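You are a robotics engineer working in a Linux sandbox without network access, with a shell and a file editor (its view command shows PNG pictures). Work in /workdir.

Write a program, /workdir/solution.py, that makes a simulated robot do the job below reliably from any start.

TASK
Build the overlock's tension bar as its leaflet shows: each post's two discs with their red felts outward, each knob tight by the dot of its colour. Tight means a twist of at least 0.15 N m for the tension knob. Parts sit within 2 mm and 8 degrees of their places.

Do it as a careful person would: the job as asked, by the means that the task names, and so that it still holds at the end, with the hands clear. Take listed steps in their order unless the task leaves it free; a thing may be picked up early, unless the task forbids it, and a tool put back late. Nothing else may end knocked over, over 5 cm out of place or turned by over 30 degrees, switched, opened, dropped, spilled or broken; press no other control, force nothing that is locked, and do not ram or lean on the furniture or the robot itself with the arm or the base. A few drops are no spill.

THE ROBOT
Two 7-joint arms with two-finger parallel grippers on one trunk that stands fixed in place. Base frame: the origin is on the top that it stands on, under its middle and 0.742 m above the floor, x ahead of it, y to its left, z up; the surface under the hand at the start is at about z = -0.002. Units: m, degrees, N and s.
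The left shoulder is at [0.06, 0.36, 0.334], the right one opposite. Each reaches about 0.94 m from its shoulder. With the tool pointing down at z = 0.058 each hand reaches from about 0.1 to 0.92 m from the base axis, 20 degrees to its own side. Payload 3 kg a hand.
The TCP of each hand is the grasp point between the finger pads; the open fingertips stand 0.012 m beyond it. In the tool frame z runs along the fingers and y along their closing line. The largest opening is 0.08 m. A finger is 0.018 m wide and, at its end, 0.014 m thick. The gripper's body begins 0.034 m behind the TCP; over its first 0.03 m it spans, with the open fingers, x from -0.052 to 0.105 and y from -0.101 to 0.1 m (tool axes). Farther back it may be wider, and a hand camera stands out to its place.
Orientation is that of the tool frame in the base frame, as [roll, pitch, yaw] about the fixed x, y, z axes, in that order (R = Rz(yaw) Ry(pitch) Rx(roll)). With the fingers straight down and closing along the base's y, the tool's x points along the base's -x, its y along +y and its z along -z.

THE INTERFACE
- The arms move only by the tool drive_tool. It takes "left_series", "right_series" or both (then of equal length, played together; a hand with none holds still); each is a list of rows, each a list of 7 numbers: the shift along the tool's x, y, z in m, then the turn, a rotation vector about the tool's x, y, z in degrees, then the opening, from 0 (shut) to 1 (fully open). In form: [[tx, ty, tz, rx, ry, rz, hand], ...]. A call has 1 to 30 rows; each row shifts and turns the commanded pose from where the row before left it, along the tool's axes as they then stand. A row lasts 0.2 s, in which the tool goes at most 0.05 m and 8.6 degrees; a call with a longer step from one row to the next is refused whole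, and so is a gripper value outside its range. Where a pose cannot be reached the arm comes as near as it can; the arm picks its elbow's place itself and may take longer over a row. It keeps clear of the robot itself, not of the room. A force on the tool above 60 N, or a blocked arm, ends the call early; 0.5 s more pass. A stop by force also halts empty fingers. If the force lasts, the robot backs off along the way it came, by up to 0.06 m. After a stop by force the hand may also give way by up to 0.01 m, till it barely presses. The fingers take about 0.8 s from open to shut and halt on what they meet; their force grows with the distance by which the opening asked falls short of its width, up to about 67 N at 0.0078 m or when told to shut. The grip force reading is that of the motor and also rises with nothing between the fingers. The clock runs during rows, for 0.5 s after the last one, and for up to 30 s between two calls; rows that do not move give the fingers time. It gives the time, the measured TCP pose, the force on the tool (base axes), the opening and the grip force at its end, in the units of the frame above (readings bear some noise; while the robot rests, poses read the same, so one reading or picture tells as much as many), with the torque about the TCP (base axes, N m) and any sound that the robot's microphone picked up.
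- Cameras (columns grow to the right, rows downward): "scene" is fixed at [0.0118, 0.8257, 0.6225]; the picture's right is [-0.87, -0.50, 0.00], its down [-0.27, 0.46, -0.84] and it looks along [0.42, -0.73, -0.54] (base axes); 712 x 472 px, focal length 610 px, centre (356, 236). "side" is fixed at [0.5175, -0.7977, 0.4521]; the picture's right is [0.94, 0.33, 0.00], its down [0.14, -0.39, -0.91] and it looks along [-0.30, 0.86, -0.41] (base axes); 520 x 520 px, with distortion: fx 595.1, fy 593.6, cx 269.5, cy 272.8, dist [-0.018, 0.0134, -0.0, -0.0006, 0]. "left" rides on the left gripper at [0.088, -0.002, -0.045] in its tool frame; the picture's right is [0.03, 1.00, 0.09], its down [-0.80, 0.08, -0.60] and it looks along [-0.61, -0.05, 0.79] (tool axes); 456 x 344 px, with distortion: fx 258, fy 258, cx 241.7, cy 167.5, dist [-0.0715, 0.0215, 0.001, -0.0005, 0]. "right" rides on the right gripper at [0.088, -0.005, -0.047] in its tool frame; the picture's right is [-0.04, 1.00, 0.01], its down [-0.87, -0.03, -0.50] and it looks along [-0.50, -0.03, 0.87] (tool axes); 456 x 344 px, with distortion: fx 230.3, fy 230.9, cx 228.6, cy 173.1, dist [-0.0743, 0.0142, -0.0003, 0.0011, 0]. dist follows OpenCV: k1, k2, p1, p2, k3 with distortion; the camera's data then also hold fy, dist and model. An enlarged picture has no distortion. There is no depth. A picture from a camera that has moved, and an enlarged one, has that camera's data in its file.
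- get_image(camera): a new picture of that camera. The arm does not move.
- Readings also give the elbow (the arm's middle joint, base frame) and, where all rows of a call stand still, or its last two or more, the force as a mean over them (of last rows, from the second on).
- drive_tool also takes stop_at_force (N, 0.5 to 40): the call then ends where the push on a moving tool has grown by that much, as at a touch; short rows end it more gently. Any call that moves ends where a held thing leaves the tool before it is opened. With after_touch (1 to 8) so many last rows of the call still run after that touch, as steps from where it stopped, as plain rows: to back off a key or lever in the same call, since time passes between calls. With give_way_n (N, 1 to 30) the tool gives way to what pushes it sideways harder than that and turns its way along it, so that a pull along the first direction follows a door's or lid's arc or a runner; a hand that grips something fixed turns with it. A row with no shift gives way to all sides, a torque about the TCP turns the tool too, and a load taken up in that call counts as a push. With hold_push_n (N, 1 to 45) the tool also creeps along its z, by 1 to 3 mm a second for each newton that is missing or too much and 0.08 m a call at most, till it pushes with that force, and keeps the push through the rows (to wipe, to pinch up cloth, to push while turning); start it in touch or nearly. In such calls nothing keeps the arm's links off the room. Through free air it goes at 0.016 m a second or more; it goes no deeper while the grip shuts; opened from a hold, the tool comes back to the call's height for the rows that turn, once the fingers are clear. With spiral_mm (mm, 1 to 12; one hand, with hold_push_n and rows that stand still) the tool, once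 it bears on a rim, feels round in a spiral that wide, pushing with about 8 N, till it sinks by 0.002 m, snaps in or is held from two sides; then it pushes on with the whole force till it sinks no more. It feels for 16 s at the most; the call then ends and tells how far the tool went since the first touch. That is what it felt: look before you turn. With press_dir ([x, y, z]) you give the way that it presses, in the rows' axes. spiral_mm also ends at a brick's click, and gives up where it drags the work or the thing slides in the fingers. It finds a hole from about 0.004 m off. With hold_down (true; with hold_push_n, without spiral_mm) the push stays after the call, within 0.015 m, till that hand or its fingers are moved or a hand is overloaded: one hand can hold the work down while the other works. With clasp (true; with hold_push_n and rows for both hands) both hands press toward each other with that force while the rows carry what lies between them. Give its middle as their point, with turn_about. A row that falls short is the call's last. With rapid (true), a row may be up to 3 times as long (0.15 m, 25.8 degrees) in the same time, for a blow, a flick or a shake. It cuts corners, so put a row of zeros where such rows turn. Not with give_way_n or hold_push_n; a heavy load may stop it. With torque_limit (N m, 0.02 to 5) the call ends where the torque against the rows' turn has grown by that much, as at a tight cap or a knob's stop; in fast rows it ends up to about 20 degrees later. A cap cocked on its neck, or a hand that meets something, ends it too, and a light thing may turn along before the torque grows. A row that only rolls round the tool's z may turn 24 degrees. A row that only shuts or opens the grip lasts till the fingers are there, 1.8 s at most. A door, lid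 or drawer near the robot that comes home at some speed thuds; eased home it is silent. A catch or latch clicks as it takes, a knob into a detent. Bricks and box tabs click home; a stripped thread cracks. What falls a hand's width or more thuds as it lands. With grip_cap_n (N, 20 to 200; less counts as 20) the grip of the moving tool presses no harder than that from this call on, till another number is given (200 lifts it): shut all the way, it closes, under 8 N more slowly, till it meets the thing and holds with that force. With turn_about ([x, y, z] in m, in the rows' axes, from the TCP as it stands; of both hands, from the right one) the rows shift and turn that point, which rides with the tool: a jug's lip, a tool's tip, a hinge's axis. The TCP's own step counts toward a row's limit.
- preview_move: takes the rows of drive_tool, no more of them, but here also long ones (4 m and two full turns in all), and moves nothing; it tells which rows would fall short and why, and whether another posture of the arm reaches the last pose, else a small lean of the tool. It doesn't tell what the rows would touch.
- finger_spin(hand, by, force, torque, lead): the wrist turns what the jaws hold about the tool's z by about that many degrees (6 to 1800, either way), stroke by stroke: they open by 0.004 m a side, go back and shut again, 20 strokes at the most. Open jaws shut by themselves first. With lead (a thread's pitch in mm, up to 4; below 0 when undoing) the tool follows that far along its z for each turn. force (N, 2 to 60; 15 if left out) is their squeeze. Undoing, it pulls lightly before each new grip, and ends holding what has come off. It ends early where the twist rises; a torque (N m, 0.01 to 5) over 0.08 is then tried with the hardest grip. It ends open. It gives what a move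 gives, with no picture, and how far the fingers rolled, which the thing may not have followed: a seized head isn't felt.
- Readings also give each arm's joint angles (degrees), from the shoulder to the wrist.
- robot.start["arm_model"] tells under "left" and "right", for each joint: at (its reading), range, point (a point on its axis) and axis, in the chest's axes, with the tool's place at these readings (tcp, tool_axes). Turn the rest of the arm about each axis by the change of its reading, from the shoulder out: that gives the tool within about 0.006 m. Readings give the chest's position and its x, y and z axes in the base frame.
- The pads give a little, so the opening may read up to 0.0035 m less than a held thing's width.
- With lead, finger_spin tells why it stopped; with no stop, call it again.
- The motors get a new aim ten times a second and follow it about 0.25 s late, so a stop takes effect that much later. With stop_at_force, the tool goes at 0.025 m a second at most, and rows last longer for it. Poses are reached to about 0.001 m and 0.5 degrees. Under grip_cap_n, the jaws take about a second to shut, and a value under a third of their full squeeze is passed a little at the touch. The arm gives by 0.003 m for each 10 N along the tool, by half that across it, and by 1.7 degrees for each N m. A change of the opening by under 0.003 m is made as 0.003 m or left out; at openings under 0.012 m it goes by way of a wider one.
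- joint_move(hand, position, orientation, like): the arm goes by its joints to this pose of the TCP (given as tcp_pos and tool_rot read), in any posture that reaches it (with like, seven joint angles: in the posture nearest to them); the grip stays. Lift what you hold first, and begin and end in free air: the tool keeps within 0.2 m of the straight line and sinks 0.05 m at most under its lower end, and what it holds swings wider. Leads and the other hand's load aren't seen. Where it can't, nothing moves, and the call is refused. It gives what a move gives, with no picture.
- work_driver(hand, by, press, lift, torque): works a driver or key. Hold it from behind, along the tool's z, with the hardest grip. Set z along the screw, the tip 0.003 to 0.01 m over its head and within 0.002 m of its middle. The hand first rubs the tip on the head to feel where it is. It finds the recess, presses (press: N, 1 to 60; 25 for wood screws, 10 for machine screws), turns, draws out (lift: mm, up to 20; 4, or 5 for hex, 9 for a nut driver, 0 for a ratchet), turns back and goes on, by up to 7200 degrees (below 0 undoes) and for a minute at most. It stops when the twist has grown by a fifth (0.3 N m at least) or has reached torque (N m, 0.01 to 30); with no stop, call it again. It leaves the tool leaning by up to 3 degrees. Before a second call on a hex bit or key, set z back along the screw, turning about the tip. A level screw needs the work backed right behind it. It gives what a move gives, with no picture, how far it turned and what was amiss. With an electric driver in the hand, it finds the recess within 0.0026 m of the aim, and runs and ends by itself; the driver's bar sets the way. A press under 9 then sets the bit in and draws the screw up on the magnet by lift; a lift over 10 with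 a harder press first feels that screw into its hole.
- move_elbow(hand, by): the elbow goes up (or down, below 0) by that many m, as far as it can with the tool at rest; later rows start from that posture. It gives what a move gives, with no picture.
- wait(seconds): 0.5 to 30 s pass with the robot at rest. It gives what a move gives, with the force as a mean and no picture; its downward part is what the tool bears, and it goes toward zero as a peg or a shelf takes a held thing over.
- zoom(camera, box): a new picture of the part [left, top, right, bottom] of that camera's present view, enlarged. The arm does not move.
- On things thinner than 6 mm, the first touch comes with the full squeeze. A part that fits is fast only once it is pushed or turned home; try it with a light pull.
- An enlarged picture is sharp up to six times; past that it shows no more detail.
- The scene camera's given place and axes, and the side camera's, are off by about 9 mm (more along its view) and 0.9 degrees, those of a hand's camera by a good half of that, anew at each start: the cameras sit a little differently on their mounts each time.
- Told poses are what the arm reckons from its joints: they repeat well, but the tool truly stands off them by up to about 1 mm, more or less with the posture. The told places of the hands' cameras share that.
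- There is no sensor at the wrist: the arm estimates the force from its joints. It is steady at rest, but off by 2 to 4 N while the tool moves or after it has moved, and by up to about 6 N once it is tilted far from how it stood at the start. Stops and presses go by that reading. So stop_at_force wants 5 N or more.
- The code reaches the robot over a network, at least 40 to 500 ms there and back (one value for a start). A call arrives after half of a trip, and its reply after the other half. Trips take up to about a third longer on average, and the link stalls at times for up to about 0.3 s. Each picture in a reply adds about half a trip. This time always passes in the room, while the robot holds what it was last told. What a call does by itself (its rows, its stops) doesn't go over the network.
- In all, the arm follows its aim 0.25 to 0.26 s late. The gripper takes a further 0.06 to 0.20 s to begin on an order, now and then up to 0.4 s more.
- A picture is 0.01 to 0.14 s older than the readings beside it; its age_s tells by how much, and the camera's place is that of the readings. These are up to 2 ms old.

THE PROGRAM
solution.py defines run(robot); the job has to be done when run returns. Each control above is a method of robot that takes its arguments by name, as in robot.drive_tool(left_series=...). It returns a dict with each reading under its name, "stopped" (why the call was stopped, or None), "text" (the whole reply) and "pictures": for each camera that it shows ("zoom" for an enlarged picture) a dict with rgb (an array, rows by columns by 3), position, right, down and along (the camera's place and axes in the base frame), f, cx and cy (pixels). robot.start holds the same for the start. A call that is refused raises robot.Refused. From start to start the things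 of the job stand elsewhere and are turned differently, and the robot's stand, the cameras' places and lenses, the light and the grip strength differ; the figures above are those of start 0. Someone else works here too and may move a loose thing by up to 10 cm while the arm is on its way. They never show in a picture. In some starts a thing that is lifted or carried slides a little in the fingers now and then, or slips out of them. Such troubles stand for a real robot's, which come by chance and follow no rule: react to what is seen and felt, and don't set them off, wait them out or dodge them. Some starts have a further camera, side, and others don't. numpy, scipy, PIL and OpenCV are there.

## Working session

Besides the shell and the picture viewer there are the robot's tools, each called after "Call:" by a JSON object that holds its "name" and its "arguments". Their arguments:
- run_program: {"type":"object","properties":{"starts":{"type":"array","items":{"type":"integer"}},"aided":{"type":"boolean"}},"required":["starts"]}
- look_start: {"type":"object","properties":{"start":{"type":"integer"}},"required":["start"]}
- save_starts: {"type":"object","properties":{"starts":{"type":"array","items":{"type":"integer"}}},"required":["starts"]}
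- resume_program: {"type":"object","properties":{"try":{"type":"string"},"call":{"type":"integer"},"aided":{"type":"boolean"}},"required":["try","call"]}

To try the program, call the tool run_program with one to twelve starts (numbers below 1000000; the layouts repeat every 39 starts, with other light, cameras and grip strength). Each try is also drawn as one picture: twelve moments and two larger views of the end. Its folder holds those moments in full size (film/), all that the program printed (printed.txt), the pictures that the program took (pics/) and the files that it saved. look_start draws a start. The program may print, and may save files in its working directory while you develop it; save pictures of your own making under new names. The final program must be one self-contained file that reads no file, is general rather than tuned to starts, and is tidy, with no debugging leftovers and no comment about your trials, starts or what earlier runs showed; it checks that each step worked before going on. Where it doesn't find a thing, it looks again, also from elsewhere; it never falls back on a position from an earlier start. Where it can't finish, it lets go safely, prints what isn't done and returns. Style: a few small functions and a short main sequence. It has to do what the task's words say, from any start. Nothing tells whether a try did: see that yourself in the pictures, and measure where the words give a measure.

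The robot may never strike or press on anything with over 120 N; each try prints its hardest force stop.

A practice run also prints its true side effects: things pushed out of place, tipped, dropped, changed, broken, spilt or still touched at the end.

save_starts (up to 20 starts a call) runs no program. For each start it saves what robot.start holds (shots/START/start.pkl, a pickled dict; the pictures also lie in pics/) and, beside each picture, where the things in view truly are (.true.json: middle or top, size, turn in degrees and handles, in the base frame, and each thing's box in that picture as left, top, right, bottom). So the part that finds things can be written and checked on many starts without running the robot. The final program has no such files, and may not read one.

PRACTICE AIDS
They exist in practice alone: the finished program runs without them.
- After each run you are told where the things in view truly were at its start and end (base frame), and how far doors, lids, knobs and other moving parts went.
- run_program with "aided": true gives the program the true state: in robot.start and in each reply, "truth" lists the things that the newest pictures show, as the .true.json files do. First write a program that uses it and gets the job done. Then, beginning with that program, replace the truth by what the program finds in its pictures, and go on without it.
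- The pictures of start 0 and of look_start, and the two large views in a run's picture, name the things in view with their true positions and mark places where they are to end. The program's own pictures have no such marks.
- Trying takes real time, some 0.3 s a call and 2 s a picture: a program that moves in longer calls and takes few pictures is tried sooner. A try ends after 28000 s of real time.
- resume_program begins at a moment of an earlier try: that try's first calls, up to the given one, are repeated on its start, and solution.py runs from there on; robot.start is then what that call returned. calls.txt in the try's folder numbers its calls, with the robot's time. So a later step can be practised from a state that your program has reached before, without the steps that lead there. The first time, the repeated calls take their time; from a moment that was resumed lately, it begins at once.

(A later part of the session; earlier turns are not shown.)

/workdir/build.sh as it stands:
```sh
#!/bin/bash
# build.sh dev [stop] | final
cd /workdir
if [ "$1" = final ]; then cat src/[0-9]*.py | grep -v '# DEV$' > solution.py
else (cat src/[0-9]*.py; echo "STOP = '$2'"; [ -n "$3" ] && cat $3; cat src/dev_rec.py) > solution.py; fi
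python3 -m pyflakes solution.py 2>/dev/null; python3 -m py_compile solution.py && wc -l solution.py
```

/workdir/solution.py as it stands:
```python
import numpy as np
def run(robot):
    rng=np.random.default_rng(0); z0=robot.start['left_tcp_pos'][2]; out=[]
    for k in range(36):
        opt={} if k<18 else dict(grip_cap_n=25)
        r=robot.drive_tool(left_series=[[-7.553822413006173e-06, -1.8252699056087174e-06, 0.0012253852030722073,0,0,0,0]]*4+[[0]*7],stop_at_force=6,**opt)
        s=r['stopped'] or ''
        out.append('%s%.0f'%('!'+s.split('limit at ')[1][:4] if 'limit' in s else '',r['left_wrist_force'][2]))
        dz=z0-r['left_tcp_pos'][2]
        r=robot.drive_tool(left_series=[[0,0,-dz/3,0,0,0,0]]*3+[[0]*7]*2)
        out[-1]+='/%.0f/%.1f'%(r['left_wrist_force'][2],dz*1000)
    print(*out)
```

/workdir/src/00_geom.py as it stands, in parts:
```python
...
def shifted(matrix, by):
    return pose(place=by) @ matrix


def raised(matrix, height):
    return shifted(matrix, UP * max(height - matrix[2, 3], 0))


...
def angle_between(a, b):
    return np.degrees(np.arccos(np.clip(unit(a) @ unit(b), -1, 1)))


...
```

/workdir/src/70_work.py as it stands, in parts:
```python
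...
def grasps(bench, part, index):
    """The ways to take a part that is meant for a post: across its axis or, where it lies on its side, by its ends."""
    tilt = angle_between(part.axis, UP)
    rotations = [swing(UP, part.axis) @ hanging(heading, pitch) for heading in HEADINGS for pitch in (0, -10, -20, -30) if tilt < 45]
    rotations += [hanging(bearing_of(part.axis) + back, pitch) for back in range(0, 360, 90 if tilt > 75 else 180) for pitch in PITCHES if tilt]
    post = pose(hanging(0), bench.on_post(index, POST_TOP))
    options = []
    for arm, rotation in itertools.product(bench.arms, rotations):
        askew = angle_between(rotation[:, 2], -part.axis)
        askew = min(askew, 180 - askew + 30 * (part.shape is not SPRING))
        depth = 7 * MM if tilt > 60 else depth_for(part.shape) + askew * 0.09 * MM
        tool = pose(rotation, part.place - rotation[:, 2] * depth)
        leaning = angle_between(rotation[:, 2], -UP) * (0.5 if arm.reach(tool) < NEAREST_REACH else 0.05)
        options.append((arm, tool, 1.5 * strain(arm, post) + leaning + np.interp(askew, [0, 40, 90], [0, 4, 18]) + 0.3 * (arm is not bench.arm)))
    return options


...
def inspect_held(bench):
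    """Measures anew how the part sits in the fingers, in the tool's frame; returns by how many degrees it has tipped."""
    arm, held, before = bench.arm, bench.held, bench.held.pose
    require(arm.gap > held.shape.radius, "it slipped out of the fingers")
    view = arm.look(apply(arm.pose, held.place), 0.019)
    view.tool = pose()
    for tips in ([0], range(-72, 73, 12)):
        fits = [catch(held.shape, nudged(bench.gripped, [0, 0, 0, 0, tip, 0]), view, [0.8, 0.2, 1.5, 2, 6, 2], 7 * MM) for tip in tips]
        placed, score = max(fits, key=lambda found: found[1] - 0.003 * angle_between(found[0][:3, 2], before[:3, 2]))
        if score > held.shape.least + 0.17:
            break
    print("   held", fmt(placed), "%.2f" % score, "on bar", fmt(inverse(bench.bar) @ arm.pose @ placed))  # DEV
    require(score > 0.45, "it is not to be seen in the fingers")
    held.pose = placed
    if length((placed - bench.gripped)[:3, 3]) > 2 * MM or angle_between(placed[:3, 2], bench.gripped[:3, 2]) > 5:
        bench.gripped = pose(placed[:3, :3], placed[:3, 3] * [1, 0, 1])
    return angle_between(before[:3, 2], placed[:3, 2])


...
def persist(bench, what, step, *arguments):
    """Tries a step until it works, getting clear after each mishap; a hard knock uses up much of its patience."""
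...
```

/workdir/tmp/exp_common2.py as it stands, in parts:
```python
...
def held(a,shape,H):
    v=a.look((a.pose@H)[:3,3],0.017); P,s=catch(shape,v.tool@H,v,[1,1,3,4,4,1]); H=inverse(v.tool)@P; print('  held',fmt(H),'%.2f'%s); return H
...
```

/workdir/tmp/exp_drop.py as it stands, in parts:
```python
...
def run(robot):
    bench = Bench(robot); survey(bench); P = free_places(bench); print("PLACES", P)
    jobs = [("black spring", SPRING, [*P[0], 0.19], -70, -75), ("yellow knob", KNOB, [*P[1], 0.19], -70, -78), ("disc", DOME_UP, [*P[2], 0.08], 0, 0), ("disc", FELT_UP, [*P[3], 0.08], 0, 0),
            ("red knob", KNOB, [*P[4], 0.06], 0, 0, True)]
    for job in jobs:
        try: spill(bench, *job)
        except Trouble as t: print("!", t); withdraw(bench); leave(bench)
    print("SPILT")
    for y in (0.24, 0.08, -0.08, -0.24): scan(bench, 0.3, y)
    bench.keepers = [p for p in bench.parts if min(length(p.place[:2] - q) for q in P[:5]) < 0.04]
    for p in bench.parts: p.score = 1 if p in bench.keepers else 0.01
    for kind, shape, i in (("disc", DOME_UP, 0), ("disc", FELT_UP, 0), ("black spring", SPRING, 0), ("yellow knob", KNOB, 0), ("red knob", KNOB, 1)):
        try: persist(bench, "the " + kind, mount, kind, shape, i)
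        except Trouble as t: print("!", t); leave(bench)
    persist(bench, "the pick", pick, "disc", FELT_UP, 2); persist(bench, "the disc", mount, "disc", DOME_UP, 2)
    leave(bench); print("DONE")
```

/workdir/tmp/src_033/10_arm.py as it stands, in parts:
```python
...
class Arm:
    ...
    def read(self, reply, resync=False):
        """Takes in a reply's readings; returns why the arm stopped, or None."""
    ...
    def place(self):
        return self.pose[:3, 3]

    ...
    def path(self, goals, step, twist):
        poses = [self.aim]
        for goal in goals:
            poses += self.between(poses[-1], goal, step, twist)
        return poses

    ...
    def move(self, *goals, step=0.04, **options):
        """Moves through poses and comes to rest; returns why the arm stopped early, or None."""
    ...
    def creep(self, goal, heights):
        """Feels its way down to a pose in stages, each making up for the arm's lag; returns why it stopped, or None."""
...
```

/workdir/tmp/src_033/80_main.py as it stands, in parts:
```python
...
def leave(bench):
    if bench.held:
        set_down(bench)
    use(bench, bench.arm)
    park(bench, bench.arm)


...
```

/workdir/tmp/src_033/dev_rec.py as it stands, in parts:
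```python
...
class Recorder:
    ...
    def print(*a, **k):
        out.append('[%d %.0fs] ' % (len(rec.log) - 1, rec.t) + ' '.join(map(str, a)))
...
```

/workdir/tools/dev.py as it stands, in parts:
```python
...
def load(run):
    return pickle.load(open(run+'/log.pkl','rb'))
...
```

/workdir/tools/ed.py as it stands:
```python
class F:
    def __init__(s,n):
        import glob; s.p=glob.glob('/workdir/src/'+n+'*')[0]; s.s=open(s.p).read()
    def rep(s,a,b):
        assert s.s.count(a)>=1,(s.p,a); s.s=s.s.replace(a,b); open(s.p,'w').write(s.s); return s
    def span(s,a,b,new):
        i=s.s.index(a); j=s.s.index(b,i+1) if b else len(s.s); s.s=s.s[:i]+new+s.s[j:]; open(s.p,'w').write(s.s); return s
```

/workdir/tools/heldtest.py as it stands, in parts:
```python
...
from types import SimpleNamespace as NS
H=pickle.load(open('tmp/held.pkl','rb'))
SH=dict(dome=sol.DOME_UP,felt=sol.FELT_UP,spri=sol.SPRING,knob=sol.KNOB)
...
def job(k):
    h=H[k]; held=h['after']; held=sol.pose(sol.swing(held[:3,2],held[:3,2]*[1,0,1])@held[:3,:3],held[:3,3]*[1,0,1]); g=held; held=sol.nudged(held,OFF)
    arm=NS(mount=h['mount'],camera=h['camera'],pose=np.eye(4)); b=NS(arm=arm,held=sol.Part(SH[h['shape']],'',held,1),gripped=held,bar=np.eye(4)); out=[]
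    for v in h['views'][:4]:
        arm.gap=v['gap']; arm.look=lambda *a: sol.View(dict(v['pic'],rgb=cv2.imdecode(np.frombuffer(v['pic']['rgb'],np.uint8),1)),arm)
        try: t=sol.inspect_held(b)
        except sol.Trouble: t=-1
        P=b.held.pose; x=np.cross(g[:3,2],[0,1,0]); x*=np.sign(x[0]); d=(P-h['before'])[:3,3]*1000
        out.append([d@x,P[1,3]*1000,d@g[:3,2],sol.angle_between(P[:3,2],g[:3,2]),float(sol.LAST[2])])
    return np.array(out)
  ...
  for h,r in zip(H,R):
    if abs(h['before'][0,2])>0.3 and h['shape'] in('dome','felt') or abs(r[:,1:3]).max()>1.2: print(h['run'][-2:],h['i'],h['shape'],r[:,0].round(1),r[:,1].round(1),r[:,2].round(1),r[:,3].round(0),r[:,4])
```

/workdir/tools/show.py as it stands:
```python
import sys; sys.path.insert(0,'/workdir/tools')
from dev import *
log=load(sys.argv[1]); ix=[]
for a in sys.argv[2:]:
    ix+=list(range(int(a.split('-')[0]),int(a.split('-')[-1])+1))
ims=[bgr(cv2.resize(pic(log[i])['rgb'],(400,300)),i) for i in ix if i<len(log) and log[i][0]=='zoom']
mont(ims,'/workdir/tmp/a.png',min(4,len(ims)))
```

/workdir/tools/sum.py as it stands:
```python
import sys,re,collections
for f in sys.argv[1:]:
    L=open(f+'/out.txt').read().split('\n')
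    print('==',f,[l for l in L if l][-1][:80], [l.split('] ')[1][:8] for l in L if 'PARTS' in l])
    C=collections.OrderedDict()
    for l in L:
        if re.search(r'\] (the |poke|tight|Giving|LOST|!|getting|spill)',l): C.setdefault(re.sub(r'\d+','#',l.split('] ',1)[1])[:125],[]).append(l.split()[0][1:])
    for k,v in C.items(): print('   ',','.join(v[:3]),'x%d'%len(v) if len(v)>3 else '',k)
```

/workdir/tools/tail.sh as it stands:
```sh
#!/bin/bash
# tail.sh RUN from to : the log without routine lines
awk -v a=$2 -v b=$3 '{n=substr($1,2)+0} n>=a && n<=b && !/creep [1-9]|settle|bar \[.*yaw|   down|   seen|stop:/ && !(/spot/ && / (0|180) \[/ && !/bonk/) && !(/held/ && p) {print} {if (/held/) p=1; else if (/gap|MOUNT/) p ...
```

Call:
{"name": "resume_program", "arguments": {"try": "runs/033_start18", "call": 595, "aided": true}}

```text
start 18: the program ran to its end; ended at 905 s after 72 calls; force stops 0; side effects: tr leaflet was pushed out of place; picture: runs/034_start18/film.png
truly, at the start (base frame, m): tension bar middle [0.289, 0.063, 0.028], turned -175.0 degrees; tension disc middle [0.303, 0.422, 0.017], turned 108.0 degrees; tension disc middle [0.392, 0.424, 0.017], turned 87.0 degrees; needle spring middle [0.439, -0.173, 0.006], turned 50.0 degrees; tension disc middle [0.394, 0.373, 0.017], turned -95.0 degrees; tension disc middle [0.304, 0.37, 0.017], turned -90.0 degrees; needle spring middle [0.437, -0.271, 0.006], turned 102.0 degrees; tension disc middle [0.305, 0.319, 0.017], turned -88.0 degrees; tension disc middle [0.395, 0.32, 0.017], turned 118.0 degrees; looper spring middle [0.391, -0.21, 0.014], turned 147.0 degrees; tension disc middle [0.397, 0.269, 0.017], turned -80.0 degrees; tension disc middle [0.307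, 0.266, 0.017], turned 89.0 degrees; looper spring middle [0.262, -0.156, 0.014], turned 122.0 degrees; tension knob middle [0.353, -0.228, 0.015], turned -146.0 degrees; tension knob middle [0.372, -0.17, 0.015], turned 111.0 degrees; tension knob middle [0.284, -0.35, 0.007], turned -86.0 degrees
truly, at the end (base frame, m): tension bar middle [0.289, 0.063, 0.028], turned -175.0 degrees; tension disc middle [0.383, 0.069, 0.03], turned -109.0 degrees; tension disc middle [0.206, 0.085, 0.022], turned 148.0 degrees; needle spring middle [0.439, -0.173, 0.006], turned 50.0 degrees; tension disc middle [0.295, -0.004, 0.0], turned 95.0 degrees; tension disc middle [0.383, 0.069, 0.034], turned 22.0 degrees; needle spring middle [0.295, 0.18, 0.006], turned -139.0 degrees; tension disc middle [0.258, 0.058, 0.03], turned -111.0 degrees; tension disc middle [0.32, 0.063, 0.03], turned 76.0 degrees; looper spring middle [0.391, -0.21, 0.014], turned 147.0 degrees; tension disc middle [0.197, 0.051, 0.03], turned -100.0 degrees; tension disc middle [0.258, 0.058, 0.034], turned 66.0 degrees; looper spring middle [0.262, -0.156, 0.014], turned 122.0 degrees; tension knob middle [0.353, -0.228, 0.015], turned -146.0 degrees; tension knob middle [0.372, -0.17, 0.015], turned 111.0 degrees; tension knob middle [0.284, -0.35, 0.007], turned -86.0 degrees
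-0/-1/4.7 -0/-0/5.0 0/-0/4.5 0/0/4.6 -0/-1/4.6 -0/-0/5.3 -0/-1/5.0 -1/-0/4.1 -1/-1/5.4 0/-1/4.1 0/-1/4.9 -0/-1/4.9 -1/-1/4.8 0/-1/4.9 0/-1/4.5 -0/-1/5.4 -0/-2/4.6 -0/0/5.1 -0/-1/4.8 0/-1/4.9 0/-1/4.6 -1/-1/5.1 -1/-1/5.0 -1/-1/4.0 -0/-1/5.5 1/-0/4.6 -0/-2/5.0 -2/-1/4.0 0/-0/5.5 0/-1/5.1 -2/-2/4.9 -1/-0/4.7 -1/-1/4.8 0/-1/4.9 -0/0/4.8 -0/-2/4.9
```

```bash
cd /workdir && cp tmp/held.pkl tmp/held32.pkl && python3 tools/heldset.py runs/033_* && python3 - <<'E'
import pickle
a=pickle.load(open('tmp/held32.pkl','rb'))+pickle.load(open('tmp/held.pkl','rb')); pickle.dump([h for h in a if len(h['views'])>=4],open('tmp/held.pkl','wb'))
import sys; sys.path.insert(0,'tools')
from ed import F
f=F('70')
f.rep('''found[1] - 0.003 * angle_between(found[0][:3, 2], before[:3, 2]))''','''found[1] - 0.045 * np.sqrt(angle_between(found[0][:3, 2], before[:3, 2])))''')
f.rep("held.shape.least + 0.17","held.shape.least + 0.14")
f.rep("np.interp(askew, [0, 40, 90], [0, 4, 18])","np.interp(askew, [0, 10, 20, 40, 90], [0, 1, 4.5, 6.5, 18])")
E
sed -i "s/for v in h\['views'\]\[:4\]/for v in h['views'][:6]/; s/ or abs(r\[:,1:3\]).max()>1.2/ or r[:,3].max()>4/" tools/heldtest.py
OMP_NUM_THREADS=1 python3 tools/heldtest.py; for o in "[0,0,0,0,25,0]" "[0,0,3,0,-20,0]"; do OMP_NUM_THREADS=1 python3 tools/heldtest.py $o | head -4; done; python3 tools/show.py runs/033_start46 151 158 161 189
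```

```text
dome err 0.20 0.33 max 0.90 std [0.272 0.076 0.384 0.689] max [0.9   0.246 1.06  4.515] min score 0.63
felt err -0.02 0.34 max 0.73 std [0.338 0.071 0.507 0.603] max [1.426 0.24  2.004 4.378] min score 0.74
spri err 0.02 0.29 max 0.69 std [0.564 0.08  0.572 0.225] max [2.223 0.258 2.252 1.76 ] min score 0.8
knob 0 std [0.329 0.061 0.528 0.282] max [1.166 0.196 2.259 1.917] min score 0.87
14 178 dome [-0.6 -0.6 -0.5 -0.6 -0.6 -0.5] [-0.1 -0.1 -0.1 -0.1 -0.1 -0.1] [-0.2 -0.2 -0.1 -0.1 -0.1 -0.1] [0. 0. 0. 1. 0. 0.] [0.75 0.72 0.69 0.73 0.71 0.73]
14 394 felt [-0.1  0.3  0.1  0.1] [-0.2 -0.2 -0.2 -0.2] [0.2 0.3 0.3 0.3] [1. 1. 0. 1.] [0.91 0.88 0.86 0.87]
t7 176 dome [ 0.1 -0.4  0.1 -0.3  0.2  0.2] [-0.1 -0.1 -0.1 -0.1 -0.1 -0. ] [0.3 0.4 0.3 0.3 0.3 0.3] [2. 2. 2. 2. 2. 2.] [0.78 0.82 0.78 0.83 0.78 0.78]
t7 310 felt [-0.3 -0.4 -0.4 -0.4 -0.3 -0.2] [ 0. -0. -0. -0.  0.  0.] [-0.1 -0.1 -0.2 -0.1  0.1  0.1] [0. 0. 0. 1. 4. 4.] [0.94 0.93 0.92 0.95 0.92 0.96]
t7 367 felt [0.2 0.6 0.4 0.8 0.7 0.3] [-0.1 -0.1 -0.1  0.  -0.  -0. ] [ 0.   0.1  0.1 -0.1  0.1  0.1] [0. 0. 1. 4. 3. 3.] [0.85 0.83 0.83 0.95 0.86 0.85]
t8 124 dome [-0.7 -0.5 -0.5 -0.5 -0.6 -0.5] [-0.  -0.  -0.  -0.1 -0.  -0.1] [-0.8 -0.7 -0.7 -0.7 -0.7 -0.7] [0. 0. 0. 0. 0. 0.] [0.75 0.76 0.75 0.75 0.78 0.83]
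17 214 dome [-0.2  0.3  0.4 -0.1] [ 0. -0. -0.  0.] [0.1 0.4 0.5 0.2] [4. 4. 4. 4.] [0.9  0.88 0.87 0.94]
46 149 dome [-0.  -0.8 -0.7 -0.6 -0.5 -0.6] [-0. -0.  0.  0.  0.  0.] [-0.9 -1.  -1.1 -1.  -0.9 -0.9] [1. 1. 1. 1. 1. 1.] [0.79 0.71 0.73 0.72 0.73 0.7 ]
46 270 dome [ 0.1  0.1  0.2 -0.1] [-0.1 -0.2 -0.2 -0.2] [-0.  -0.3 -0.3 -0.4] [0. 5. 5. 4.] [0.92 0.93 0.92 0.88]
46 440 felt [0.1 0.2 0.5 0.4] [-0.1 -0.1 -0.1 -0.1] [-0.4 -0.3 -0.3 -0.3] [1. 1. 1. 1.] [0.85 0.84 0.83 0.84]
47 125 dome [-0.6 -0.4 -0.2 -0.3] [-0.1 -0.2 -0.2 -0.2] [-0.3 -0.3 -0.3 -0.3] [1. 1. 1. 1.] [0.82 0.8  0.76 0.77]
47 170 dome [ 0.  -0.7 -0.8 -0.6] [-0.2 -0.2 -0.1 -0.1] [-0.8 -0.8 -0.8 -0.8] [1. 0. 1. 0.] [0.82 0.77 0.82 0.78]
47 334 felt [0.4 1.4 1.  0.8] [-0.1  0.   0.   0. ] [ 0.1 -0.  -0.1 -0.1] [0. 1. 1. 1.] [0.86 0.89 0.92 0.91]
t7 180 dome [ 0.  -0.   0.2  0. ] [-0.  -0.1 -0.1 -0.1] [-0.1 -0.1 -0.1 -0.1] [1. 1. 1. 1.] [0.78 0.79 0.75 0.77]
t7 313 felt [0.2 0.5 0.3 0.4] [-0.1 -0.1 -0.1 -0.1] [0.4 0.3 0.3 0.3] [0. 0. 0. 0.] [0.85 0.85 0.84 0.84]
t8 123 dome [-0.5 -0.4 -0.4 -0.4] [-0. -0. -0. -0.] [-0.6 -0.6 -0.6 -0.6] [0. 0. 0. 1.] [0.77 0.75 0.74 0.76]
t8 222 dome [-0.3 -0.4 -0.3 -0.3] [-0.  0. -0. -0.] [-0.4 -0.4 -0.4 -0.4] [0. 0. 0. 0.] [0.77 0.75 0.8  0.8 ]
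t8 320 felt [-0.6  0.2 -0.4 -0.3] [-0. -0. -0. -0.] [-0.7 -0.1 -0.8 -0.8] [1. 2. 1. 1.] [0.86 0.74 0.94 0.82]
dome err 0.05 0.31 max 0.73 std [0.444 0.075 0.917 4.981] max [ 1.911  0.237  4.772 28.144] min score 0.66
felt err -0.01 0.33 max 0.70 std [0.449 0.07  0.651 1.666] max [ 1.877  0.24   6.58  26.832] min score 0.8
spri err 0.02 0.30 max 0.78 std [0.606 0.08  0.586 0.226] max [2.224 0.252 2.253 1.743] min score 0.79
knob 0 std [0.429 0.061 0.555 0.281] max [1.261 0.188 2.226 1.816] min score 0.87
dome err -0.10 0.32 max 0.75 std [0.406 0.073 0.966 2.454] max [ 2.347  0.243  9.196 16.43 ] min score 0.62
felt err -0.11 0.34 max 0.76 std [0.481 0.068 0.717 1.905] max [ 1.945  0.238  6.796 27.101] min score 0.6
spri err 0.02 0.30 max 0.78 std [0.607 0.079 0.586 0.225] max [2.212 0.252 2.226 1.742] min score 0.79
knob 0 std [0.436 0.06  0.551 0.28 ] max [1.174 0.184 2.26  1.841] min score 0.87
```

View /workdir/tmp/a.png

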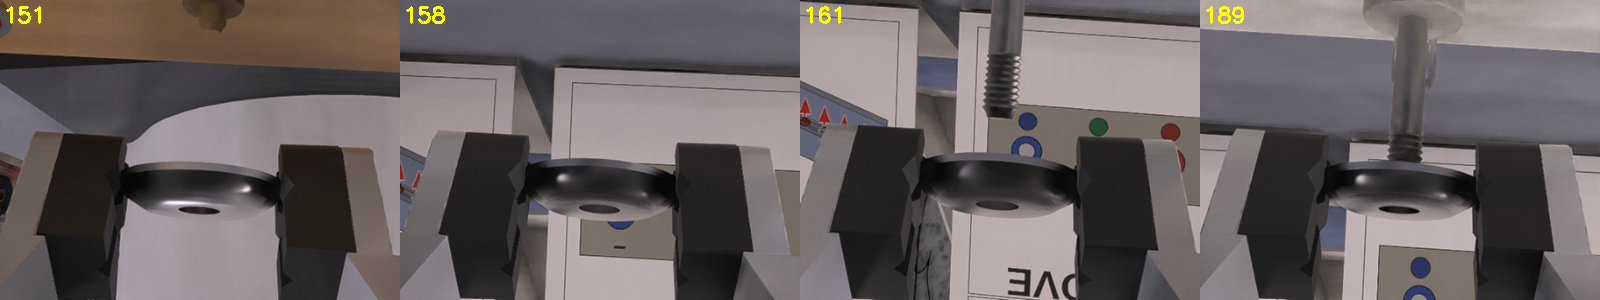

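```bash
cd /workdir && python3 - <<'E'
s=open('tmp/exp_drop.py').read()
s=s.replace('''("red knob", KNOB, [*P[4], 0.06], 0, 0, True)]''','''("white spring", SPRING, [*P[4], 0.19], -70, -80), ("red knob", KNOB, [*P[5], 0.19], -70, -70)]''').replace("for q in P[:5]","for q in P[:6]")
s=s.replace('''("yellow knob", KNOB, 0), ("red knob", KNOB, 1)):''','''("white spring", SPRING, 1), ("yellow knob", KNOB, 0), ("red knob", KNOB, 1)):''')
i=s.index('    persist(bench, "the pick"')
s=s[:i]+'''    global slide_on
    old = slide_on
    def slide_on(bench, mouth, depth):
        arm = bench.arm; out = []
        for k in range(40):
            arm.creep(mouth, (2 * MM,))
            st = arm.move(shifted(arm.aim, UP * (mouth[2, 3] - 3 * MM - arm.place[2])), step=1.5 * MM, stop_at_force=20, **({"grip_cap_n": 25} if k >= 20 else {}))
            out.append('%s%.0f' % ('' if not st else '!!' if 'limit' in st else '!', bench.robot.last[arm.side + '_wrist_force'][2]))
            arm.move(raised(arm.aim, mouth[2, 3] + 4 * MM), step=0.003)
        print("POKES", arm.joints, *out)
        return old(bench, mouth, depth)
    persist(bench, "the knob", mount, "green knob", KNOB, 2)
    leave(bench); print("DONE")
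'''
open('tmp/exp_drop2.py','w').write(s)
E
./build.sh dev x tmp/exp_drop2.py
```

```text
1454 solution.py
```

Call:
{"name": "run_program", "arguments": {"starts": [18,4,9,15], "aided": true}}

```text
start 18: the program ran to its end; ended at 1497 s after 992 calls; force stops 21, the hardest at 274 N; side effects: none; picture: runs/035_start18/film.png
truly, at the start (base frame, m): tension bar middle [0.289, 0.063, 0.028], turned -175.0 degrees; tension disc middle [0.303, 0.422, 0.017], turned 108.0 degrees; tension disc middle [0.392, 0.424, 0.017], turned 87.0 degrees; needle spring middle [0.439, -0.173, 0.006], turned 50.0 degrees; tension disc middle [0.394, 0.373, 0.017], turned -95.0 degrees; tension disc middle [0.304, 0.37, 0.017], turned -90.0 degrees; needle spring middle [0.437, -0.271, 0.006], turned 102.0 degrees; tension disc middle [0.305, 0.319, 0.017], turned -88.0 degrees; tension disc middle [0.395, 0.32, 0.017], turned 118.0 degrees; looper spring middle [0.391, -0.21, 0.014], turned 147.0 degrees; tension disc middle [0.397, 0.269, 0.017], turned -80.0 degrees; tension disc middle [0.307, 0.266, 0.017], turned 89.0 degrees; looper spring middle [0.262, -0.156, 0.014], turned 122.0 degrees; tension knob middle [0.353, -0.228, 0.015], turned -146.0 degrees; tension knob middle [0.372, -0.17, 0.015], turned 111.0 degrees; tension knob middle [0.284, -0.35, 0.007], turned -86.0 degrees
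truly, at the end (base frame, m): tension bar middle [0.25, 0.048, 0.028], turned 176.0 degrees; tension disc middle [0.35, 0.202, 0.0], turned -2.0 degrees; tension disc middle [0.392, 0.424, 0.017], turned 87.0 degrees; needle spring middle [0.343, 0.039, 0.044], turned 25.0 degrees; tension disc middle [0.343, 0.039, 0.03], turned -139.0 degrees; tension disc middle [0.343, 0.039, 0.034], turned 115.0 degrees; needle spring middle [0.437, -0.271, 0.006], turned 102.0 degrees; tension disc middle [0.305, 0.319, 0.017], turned -88.0 degrees; tension disc middle [0.395, 0.32, 0.017], turned 118.0 degrees; looper spring middle [0.281, 0.042, 0.036], turned 118.0 degrees; tension disc middle [0.397, 0.269, 0.017], turned -80.0 degrees; tension disc middle [0.307, 0.266, 0.017], turned 89.0 degrees; looper spring middle [0.262, -0.156, 0.014], turned 122.0 degrees; tension knob middle [0.343, 0.039, 0.067], turned -160.0 degrees; tension knob middle [0.281, 0.043, 0.067], turned -39.0 degrees; tension knob middle [0.26, 0.179, 0.007], turned 58.0 degrees
real 1670 s CRASH <run_path>.Trouble: the knob failed again and again

start 4: the program ran to its end; ended at 1097 s after 664 calls; force stops 0; side effects: none; picture: runs/035_start4/film.png
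truly, at the start (base frame, m): tension bar middle [0.274, 0.033, 0.025], turned -73.0 degrees; tension disc middle [0.376, -0.135, 0.013], turned 78.0 degrees; tension disc middle [0.463, -0.116, 0.013], turned -76.0 degrees; needle spring middle [0.24, 0.23, 0.01], turned 114.0 degrees; tension disc middle [0.475, -0.166, 0.013], turned -95.0 degrees; tension disc middle [0.387, -0.185, 0.013], turned 93.0 degrees; needle spring middle [0.291, 0.297, 0.01], turned -88.0 degrees; tension disc middle [0.399, -0.236, 0.013], turned 106.0 degrees; tension disc middle [0.486, -0.217, 0.013], turned 90.0 degrees; looper spring middle [0.261, 0.339, 0.01], turned -128.0 degrees; tension disc middle [0.498, -0.267, 0.013], turned -85.0 degrees; tension disc middle [0.41, -0.287, 0.013], turned -61.0 degrees; looper spring middle [0.437, -0.321, 0.002], turned -4.0 degrees; tension knob middle [0.31, 0.403, 0.012], turned 13.0 degrees; tension knob middle [0.402, 0.247, 0.012], turned -120.0 degrees; tension knob middle [0.329, 0.241, 0.012], turned 120.0 degrees
truly, at the end (base frame, m): tension bar middle [0.273, 0.033, 0.025], turned -73.0 degrees; tension disc middle [0.248, 0.123, 0.026], turned -173.0 degrees; tension disc middle [0.463, -0.116, 0.013], turned -75.0 degrees; needle spring middle [0.248, 0.122, 0.04], turned -154.0 degrees; tension disc middle [0.475, -0.166, 0.013], turned -94.0 degrees; tension disc middle [0.387, -0.186, 0.013], turned 93.0 degrees; needle spring middle [0.377, 0.159, 0.002], turned -85.0 degrees; tension disc middle [0.399, -0.236, 0.013], turned 106.0 degrees; tension disc middle [0.487, -0.217, 0.013], turned 91.0 degrees; looper spring middle [0.266, 0.063, 0.032], turned -79.0 degrees; tension disc middle [0.498, -0.267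, 0.013], turned -85.0 degrees; tension disc middle [0.248, 0.122, 0.03], turned -95.0 degrees; looper spring middle [0.458, -0.044, 0.003], turned 28.0 degrees; tension knob middle [0.248, 0.123, 0.063], turned -132.0 degrees; tension knob middle [0.267, 0.063, 0.063], turned 108.0 degrees; tension knob middle [0.285, 0.004, 0.063], turned 17.0 degrees
real 1146 s [664 1097s] DONE

start 9: the program ran to its end; ended at 901 s after 683 calls; force stops 0; side effects: none; picture: runs/035_start9/film.png
truly, at the start (base frame, m): tension bar middle [0.266, 0.019, 0.024], turned -26.0 degrees; tension disc middle [0.292, 0.362, 0.013], turned 102.0 degrees; tension disc middle [0.382, 0.367, 0.013], turned -67.0 degrees; needle spring middle [0.493, -0.298, 0.01], turned -23.0 degrees; tension disc middle [0.385, 0.316, 0.013], turned 107.0 degrees; tension disc middle [0.296, 0.31, 0.013], turned -61.0 degrees; needle spring middle [0.35, -0.19, 0.01], turned 29.0 degrees; tension disc middle [0.299, 0.257, 0.013], turned -80.0 degrees; tension disc middle [0.389, 0.264, 0.013], turned 107.0 degrees; looper spring middle [0.407, -0.17, 0.01], turned 35.0 degrees; tension disc middle [0.392, 0.212, 0.013], turned 93.0 degrees; tension disc middle [0.303, 0.206, 0.013], turned -99.0 degrees; looper spring middle [0.333, -0.259, 0.01], turned 165.0 degrees; tension knob middle [0.449, -0.17, 0.011], turned -34.0 degrees; tension knob middle [0.452, -0.304, 0.011], turned 145.0 degrees; tension knob middle [0.479, -0.221, 0.011], turned -42.0 degrees
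truly, at the end (base frame, m): tension bar middle [0.266, 0.019, 0.024], turned -27.0 degrees; tension disc middle [0.292, 0.362, 0.013], turned 102.0 degrees; tension disc middle [0.382, 0.367, 0.013], turned -67.0 degrees; needle spring middle [0.493, -0.298, 0.01], turned -23.0 degrees; tension disc middle [0.184, 0.064, 0.026], turned 70.0 degrees; tension disc middle [0.184, 0.064, 0.03], turned -153.0 degrees; needle spring middle [0.185, 0.064, 0.04], turned -25.0 degrees; tension disc middle [0.299, 0.257, 0.013], turned -80.0 degrees; tension disc middle [0.389, 0.264, 0.013], turned 107.0 degrees; looper spring middle [0.358, -0.242, 0.01], turned 86.0 degrees; tension disc middle [0.392, 0.212, 0.013], turned 93.0 degrees; tension disc middle [0.303, 0.206, 0.013], turned -99.0 degrees; looper spring middle [0.24, 0.036, 0.032], turned -180.0 degrees; tension knob middle [0.184, 0.064, 0.063], turned -33.0 degrees; tension knob middle [0.24, 0.036, 0.063], turned 165.0 degrees; tension knob middle [0.295, 0.008, 0.063], turned -9.0 degrees
real 1046 s [683 901s] DONE

start 15: the program ran to its end; ended at 1599 s after 1249 calls; force stops 0; side effects: none; picture: runs/035_start15/film.png
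truly, at the start (base frame, m): tension bar middle [0.302, -0.026, 0.022], turned 83.0 degrees; tension disc middle [0.287, -0.227, 0.011], turned -76.0 degrees; tension disc middle [0.376, -0.214, 0.011], turned -84.0 degrees; needle spring middle [0.337, 0.307, 0.008], turned 82.0 degrees; tension disc middle [0.383, -0.266, 0.011], turned -73.0 degrees; tension disc middle [0.294, -0.279, 0.011], turned -79.0 degrees; needle spring middle [0.303, 0.323, 0.008], turned 64.0 degrees; tension disc middle [0.302, -0.33, 0.011], turned -106.0 degrees; tension disc middle [0.391, -0.318, 0.011], turned 117.0 degrees; looper spring middle [0.423, 0.198, 0.008], turned -165.0 degrees; tension disc middle [0.398, -0.369, 0.011], turned -93.0 degrees; tension disc middle [0.309, -0.382, 0.011], turned -98.0 degrees; looper spring middle [0.426, 0.3, 0.008], turned -167.0 degrees; tension knob middle [0.388, 0.215, 0.009], turned -12.0 degrees; tension knob middle [0.46, -0.19, 0.001], turned 9.0 degrees; tension knob middle [0.405, -0.412, 0.001], turned 92.0 degrees
truly, at the end (base frame, m): tension bar middle [0.3, -0.025, 0.022], turned 84.0 degrees; tension disc middle [0.287, -0.118, 0.024], turned -45.0 degrees; tension disc middle [0.38, -0.217, 0.011], turned -84.0 degrees; needle spring middle [0.287, -0.118, 0.038], turned -25.0 degrees; tension disc middle [0.388, -0.268, 0.011], turned -73.0 degrees; tension disc middle [0.298, -0.281, 0.011], turned -79.0 degrees; needle spring middle [0.303, 0.323, 0.008], turned 64.0 degrees; tension disc middle [0.306, -0.333, 0.011], turned -106.0 degrees; tension disc middle [0.395, -0.32, 0.011], turned 117.0 degrees; looper spring middle [0.294, -0.056, 0.03], turned 85.0 degrees; tension disc middle [0.402, -0.371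, 0.011], turned -93.0 degrees; tension disc middle [0.287, -0.118, 0.028], turned 46.0 degrees; looper spring middle [0.469, -0.02, 0.0], turned -129.0 degrees; tension knob middle [0.287, -0.118, 0.06], turned 122.0 degrees; tension knob middle [0.294, -0.056, 0.06], turned 98.0 degrees; tension knob middle [0.301, 0.005, 0.06], turned -150.0 degrees
real 1583 s [1249 1599s] DONE
```

```bash
cd /workdir && python3 tools/sum.py runs/035_* | cut -c1-150; grep -h POKES runs/035_*/out.txt | cut -c1-260; grep "passed its limit" runs/035_start18/out.txt | sed 's/stopped in row//; s/the force on the tool passed its limit at//; s/(the readings.*is now the mea//' | cut -c1-130
```

```text
== runs/035_start15 [1249 1599s] DONE []
    128  ! it is no longer where it was
    267  poke failed #
    374  the yellow knob: the right arm stopped: stopped in row # (right hand): the held thing left the tool; the commanded pose is no
    424,429,479 x10 the yellow knob: it lies differently
    1055  the red knob: it had to be stood upright first
    1070  the red knob: it is no longer where it was
== runs/035_start18 CRASH <run_path>.Trouble: the knob failed again and again []
    196  ! the right arm stopped: out of reach
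    288  the disc: it lies differently
    353  the white spring: it lies differently
    436  the yellow knob: it lies differently
    750  POKES [  #.#   #.   #.# #.# -#.#  #.# -#.#] !-# !-# !-# # !# !-# !# !# !-# !# !!-# !!-# !!-# -# # # # # # !-# # # # # !# # # 
    753  the knob: the left arm stopped: stopped in row # (left hand): the force on the tool passed its limit at # N (the readings are
    766  the knob: the bar is no longer where it was
    903  the knob: it is not to be seen on its post
    956,990  the knob: it had to be stood upright first
    961,968  the knob: it lies differently
== runs/035_start4 [664 1097s] DONE []
    123  ! the right arm stopped: out of reach
    215  ! it is no longer where it was
    388  the yellow knob: it had to be stood upright first
== runs/035_start9 [683 901s] DONE []
    375,406  the yellow knob: it had to be stood upright first
    411  the yellow knob: it lies differently
[1242 1588s] POKES [  3.8  21.1  46.  146.  -39.5  24.5 -87.8] 7 6 6 4 7 8 !-0 7 4 8 6 7 6 6 9 9 !-0 !-1 7 !-0 !-1 10 8 12 12 10 10 4 4 !-1 6 9 10 !-0 !0 !-1 9 !2 12 8
[750 1118s] POKES [  7.8   6.   47.4 162.6 -17.2  14.2 -12.9] !-2 !-7 !-1 16 !1 !-11 !2 !0 !-1 !2 !!-14 !!-22 !!-18 -1 0 0 2 1 2 !-0 1 0 0 0 !1 1 1 2 !0 !-1 !-1 0 -0 !-1 -1 -0 -0 !-2 -1 -0
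[897 1322s] POKES [  3.    7.9  52.5 164.6 -21.3   9.7 -17.3] 8 !!-1 5 11 !0 !!0 8 9 !!-0 7 !0 !!-0 !!-0 !!1 !1 8 !!-0 8 7 !!-1 !1 13 !!-1 !1 !!0 8 11 4 !2 8 !!0 5 !!-1 7 !!-1 8 8 5 4 7
[657 1084s] POKES [ 35.9  12.7  19.8 150.3 -14.   18.6  51. ] 6 4 8 7 3 4 4 3 7 5 !-0 8 5 5 4 5 6 !-2 5 4 8 4 4 5 4 5 4 5 6 5 7 7 8 8 5 11 10 10 10 10
[672 887s] POKES [ 23.   15.6  30.2 147.8 -23.6  19.9  10.8] 6 7 6 6 9 10 10 10 8 7 7 9 8 9 10 9 9 10 12 14 13 13 !-1 !-0 !-0 !-0 !6 !-1 !-1 !6 !-0 !-0 !-0 !-0 !-0 !0 !0 !0 !-0 !0
[662 971s]    stop:  5 (left hand):  274 N (the readings are from after the stop); the commanded pose is now the me [256.7  59.9  
[665 982s]    stop:  1 (left hand):  166 N (the readings are from after the stop); the commanded pose is now the me [241.   49.5  
[666 986s]    stop:  1 (left hand):  186 N (the readings are from after the stop); the commanded pose is now the me [233.9  40.7  
[667 990s]    stop:  1 (left hand):  118 N (the readings are from after the stop); the commanded pose is now the me [227.6  35.4  
[668 991s]    stop:  1 (left hand):  98 N  [224.   38.1  73. ] [ 11.9   9.4  43.6 163.5 -18.8   7.3 -17.6]
[669 994s]    stop:  1 (left hand):  102 N (the readings are from after the stop); the commanded pose is now the me [221.1  41.3  
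[753 1122s]    stop:  2 (left hand):  68 N  [253.   61.5  81.7] [  5.5   5.4  47.6 162.6 -15.1  15.4 -16.2]
[753 1122s] the knob: the left arm stopped:  2 (left hand):  68 N sured one
[782 1155s]    stop:  4 (left hand):  60 N  [219.   47.4  71.9] [  6.5   9.4  47.3 164.2 -28.5   8.5 -11.9]
[794 1173s]    stop:  5 (left hand):  60 N  [219.3  47.7  71.9] [  6.5   9.3  47.2 164.3 -28.2   8.5 -12.3]
[803 1186s]    stop:  5 (left hand):  60 N  [219.3  47.8  72.2] [  6.4   9.2  47.4 164.3 -27.7   8.5 -12.6]
[812 1199s]    stop:  5 (left hand):  68 N  [219.4  48.   71.9] [  6.9   9.3  46.9 164.3 -27.9   8.4 -12.6]
[815 1203s]    stop:  5 (left hand):  60 N  [219.3  47.8  71.9] [  7.    9.3  46.9 164.3 -27.8   8.4 -12.6]
[818 1207s]    stop:  5 (left hand):  60 N  [219.6  47.9  71.9] [  7.    9.3  46.8 164.3 -27.8   8.4 -12.6]
[827 1220s]    stop:  6 (left hand):  60 N  [219.5  47.2  71.9] [  7.4   9.3  46.6 164.2 -27.8   8.4 -12.6]
[836 1233s]    stop:  5 (left hand):  60 N  [219.2  47.9  71.9] [  7.2   9.1  46.8 164.4 -27.3   8.3 -12.9]
[845 1246s]    stop:  5 (left hand):  60 N  [219.1  47.3  71.8] [  7.6   9.2  46.5 164.3 -27.4   8.3 -12.8]
[851 1255s]    stop:  5 (left hand):  84 N  [218.6  48.   71.6] [  7.7   9.1  46.3 164.4 -27.4   8.3 -12.8]
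[869 1281s]    stop:  5 (left hand):  60 N  [219.9  47.8  71.7] [  7.    9.2  47.2 164.2 -26.2   9.  -13.8]
[875 1290s]    stop:  5 (left hand):  60 N  [218.9  48.   71.6] [  7.1   9.1  47.3 164.3 -26.    8.9 -13.8]
[881 1298s]    stop:  5 (left hand):  60 N  [219.5  47.6  71.7] [  7.2   9.2  47.1 164.2 -26.1   8.9 -13.8]
[899 1325s]    stop:  5 (left hand):  63 N  [218.8  47.1  71.7] [  7.6   9.2  46.8 164.1 -25.9   8.9 -13.9]
```

```bash
cd /workdir && python3 - <<'E'
import re,glob,numpy as np
np.set_printoptions(precision=2,suppress=True,linewidth=200)
num=lambda s: np.array([float(x) for x in re.findall(r'-?\d+\.?\d*',s)])
R=[];S=[]
for f in glob.glob('runs/03[23]_*/out.txt')+glob.glob('runs/028_*/out.txt'):
    L=open(f).read().split('\n')
    for a,b in zip(L,L[1:]):
        if 'held' in a and 'on post' in b and 'knob' in b: R.append(np.r_[num(a.split('on bar')[1])[[1,2]],num(b.split('knob')[1])[:5]])
        if ' spin ' in a: v=num(a.split('spin')[1]); S.append((round(v[6]),f[5:17]))
R=np.array(R); print(len(R),R.mean(0),R.std(0),R.min(0),R.max(0),sep='\n'); print(sorted(set(S))[-10:])
E
tools/tail.sh runs/035_start15 366 540 135 | grep -v "spot.*disc\|creep" | head -70
```

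```text
96
[-0.02 46.61  0.05 -0.07 46.78  0.03 -0.03]
[0.46 0.4  0.3  0.63 0.22 0.3  0.18]
[-1.11 45.95 -0.67 -1.5  46.21 -0.7  -0.5 ]
[ 0.97 48.9   0.95  1.2  47.39  0.8   0.4 ]
[(152, '032_start13/'), (152, '032_start19/'), (152, '033_start47/'), (152, '033_start8/o'), (153, '033_start8/o'), (154, '028_start0/o'), (154, '033_start47/'), (156, '033_start17/'), (157, '033_start17/'), (158, '033_start17/')]
[370 454s] part [172.71 274.83 6.04] ax [44.9 45. ] TRUE tension knob 90 [ 0.7 -1.2 2. ]
[373 460s] gap 18.1 [ 53.6 47.1 25. 111.9 13.8 12.7 -79.5]
[376 466s] MOUNT yellow knob 0 knob
[381 478s] spot yellow knob bonk [188.44 300.69 3.59] ax [-0.1 0.1] 0.95 TRUE tension knob 180 [0.4 0.7 2.6]
[382 478s] spot blue knob knob [368.71 282.9 5.03] ax [0.6 0.7] 0.92 TRUE none
[390 486s] spot red knob knob [445.21 41.47 6.75] ax [-46.5 -43.5] 0.95 TRUE tension knob 90 [-0.8 0.5 2.7]
[394 486s] spot spring spri [467.12 -19.63 2.65] ax [ 50.8 -39.2] 0.86 TRUE looper spring 90 [-1.9 0.4 2.7]
[402 500s] spot spring spri [467.71 -20.82 2.49] ax [-51. 39.] 0.88 TRUE looper spring 90 [-1.3 -0.8 2.5]
[420 512s] option right cost 7.2 (best 7.2) reach 0.65 lean 20 room 12.7 [ 0.6714 78.6631 0.0151 150. ]
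[424 524s] other yellow knob knob [188.53 299.25 2.24] ax [ 0. -0.1] 0.73 TRUE tension knob 180 [ 0.5 -0.8 1.2]
[424 524s] the yellow knob: it lies differently
[426 528s] MOUNT yellow knob 0 knob
[427 528s] option right cost 8.8 (best 8.8) reach 0.63 lean 20 room 8.0 [ 0.669 78.6728 0.0138 135. ]
[429 530s] other yellow knob bonk [187.85 299.26 3.1 ] ax [0.3 0.2] 0.97 TRUE tension knob 180 [-0.1 -0.7 2.1]
[429 530s] the yellow knob: it lies differently
[431 532s] MOUNT yellow knob 0 knob
[436 544s] spot yellow knob bonk [188.36 300.67 3.7 ] ax [-0.1 0.1] 0.95 TRUE tension knob 180 [0.4 0.7 2.7]
[437 544s] spot blue knob knob [368.59 282.83 5.2 ] ax [0.6 0.7] 0.92 TRUE none
[446 553s] spot red knob knob [444.77 41.32 6.96] ax [-46.6 -43.4] 0.94 TRUE tension knob 90 [-1.2 0.3 3. ]
[449 553s] spot white spring spri [466.8 -19.81 2.77] ax [-50.7 39.3] 0.87 TRUE looper spring 90 [-2.2 0.2 2.8]
[475 577s] option right cost 11.2 (best 11.2) reach 0.65 lean 20 room 12.8 [ 0.6714 78.669 0.0153 150. ]
[479 590s] other yellow knob knob [188.65 299.38 2.42] ax [-0. -0.] 0.74 TRUE tension knob 180 [ 0.6 -0.6 1.4]
[479 590s] the yellow knob: it lies differently
[481 594s] MOUNT yellow knob 0 knob
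[486 606s] spot yellow knob bonk [187.99 300.42 3.64] ax [-0.1 0.1] 0.95 TRUE tension knob 180 [-0. 0.4 2.6]
[487 606s] spot blue knob knob [368.12 282.75 5.12] ax [0.6 0.7] 0.92 TRUE none
[495 614s] spot red knob knob [445.03 41.4 6.72] ax [-46.5 -43.5] 0.94 TRUE tension knob 90 [-1. 0.4 2.7]
[499 614s] spot white spring spri [466.82 -19.57 2.86] ax [-50.8 39.2] 0.87 TRUE looper spring 90 [-2.2 0.4 2.9]
[506 626s] spot spring spri [467.85 -20.88 2.14] ax [-51.1 38.9] 0.88 TRUE looper spring 90 [-1.1 -0.9 2.1]
[523 636s] option right cost 13.2 (best 13.2) reach 0.65 lean 20 room 12.6 [ 0.671 78.6963 0.0152 150. ]
[527 648s] other yellow knob knob [188.61 299.3 2.38] ax [0. 0.] 0.73 TRUE tension knob 180 [ 0.6 -0.7 1.4]
[527 648s] the yellow knob: it lies differently
[529 653s] MOUNT yellow knob 0 knob
[534 665s] spot yellow knob bonk [188.49 300.81 3.68] ax [-0.1 0.1] 0.95 TRUE tension knob 180 [0.5 0.8 2.7]
[535 665s] spot blue knob knob [368.66 283.09 5.18] ax [0.6 0.7] 0.92 TRUE none
```

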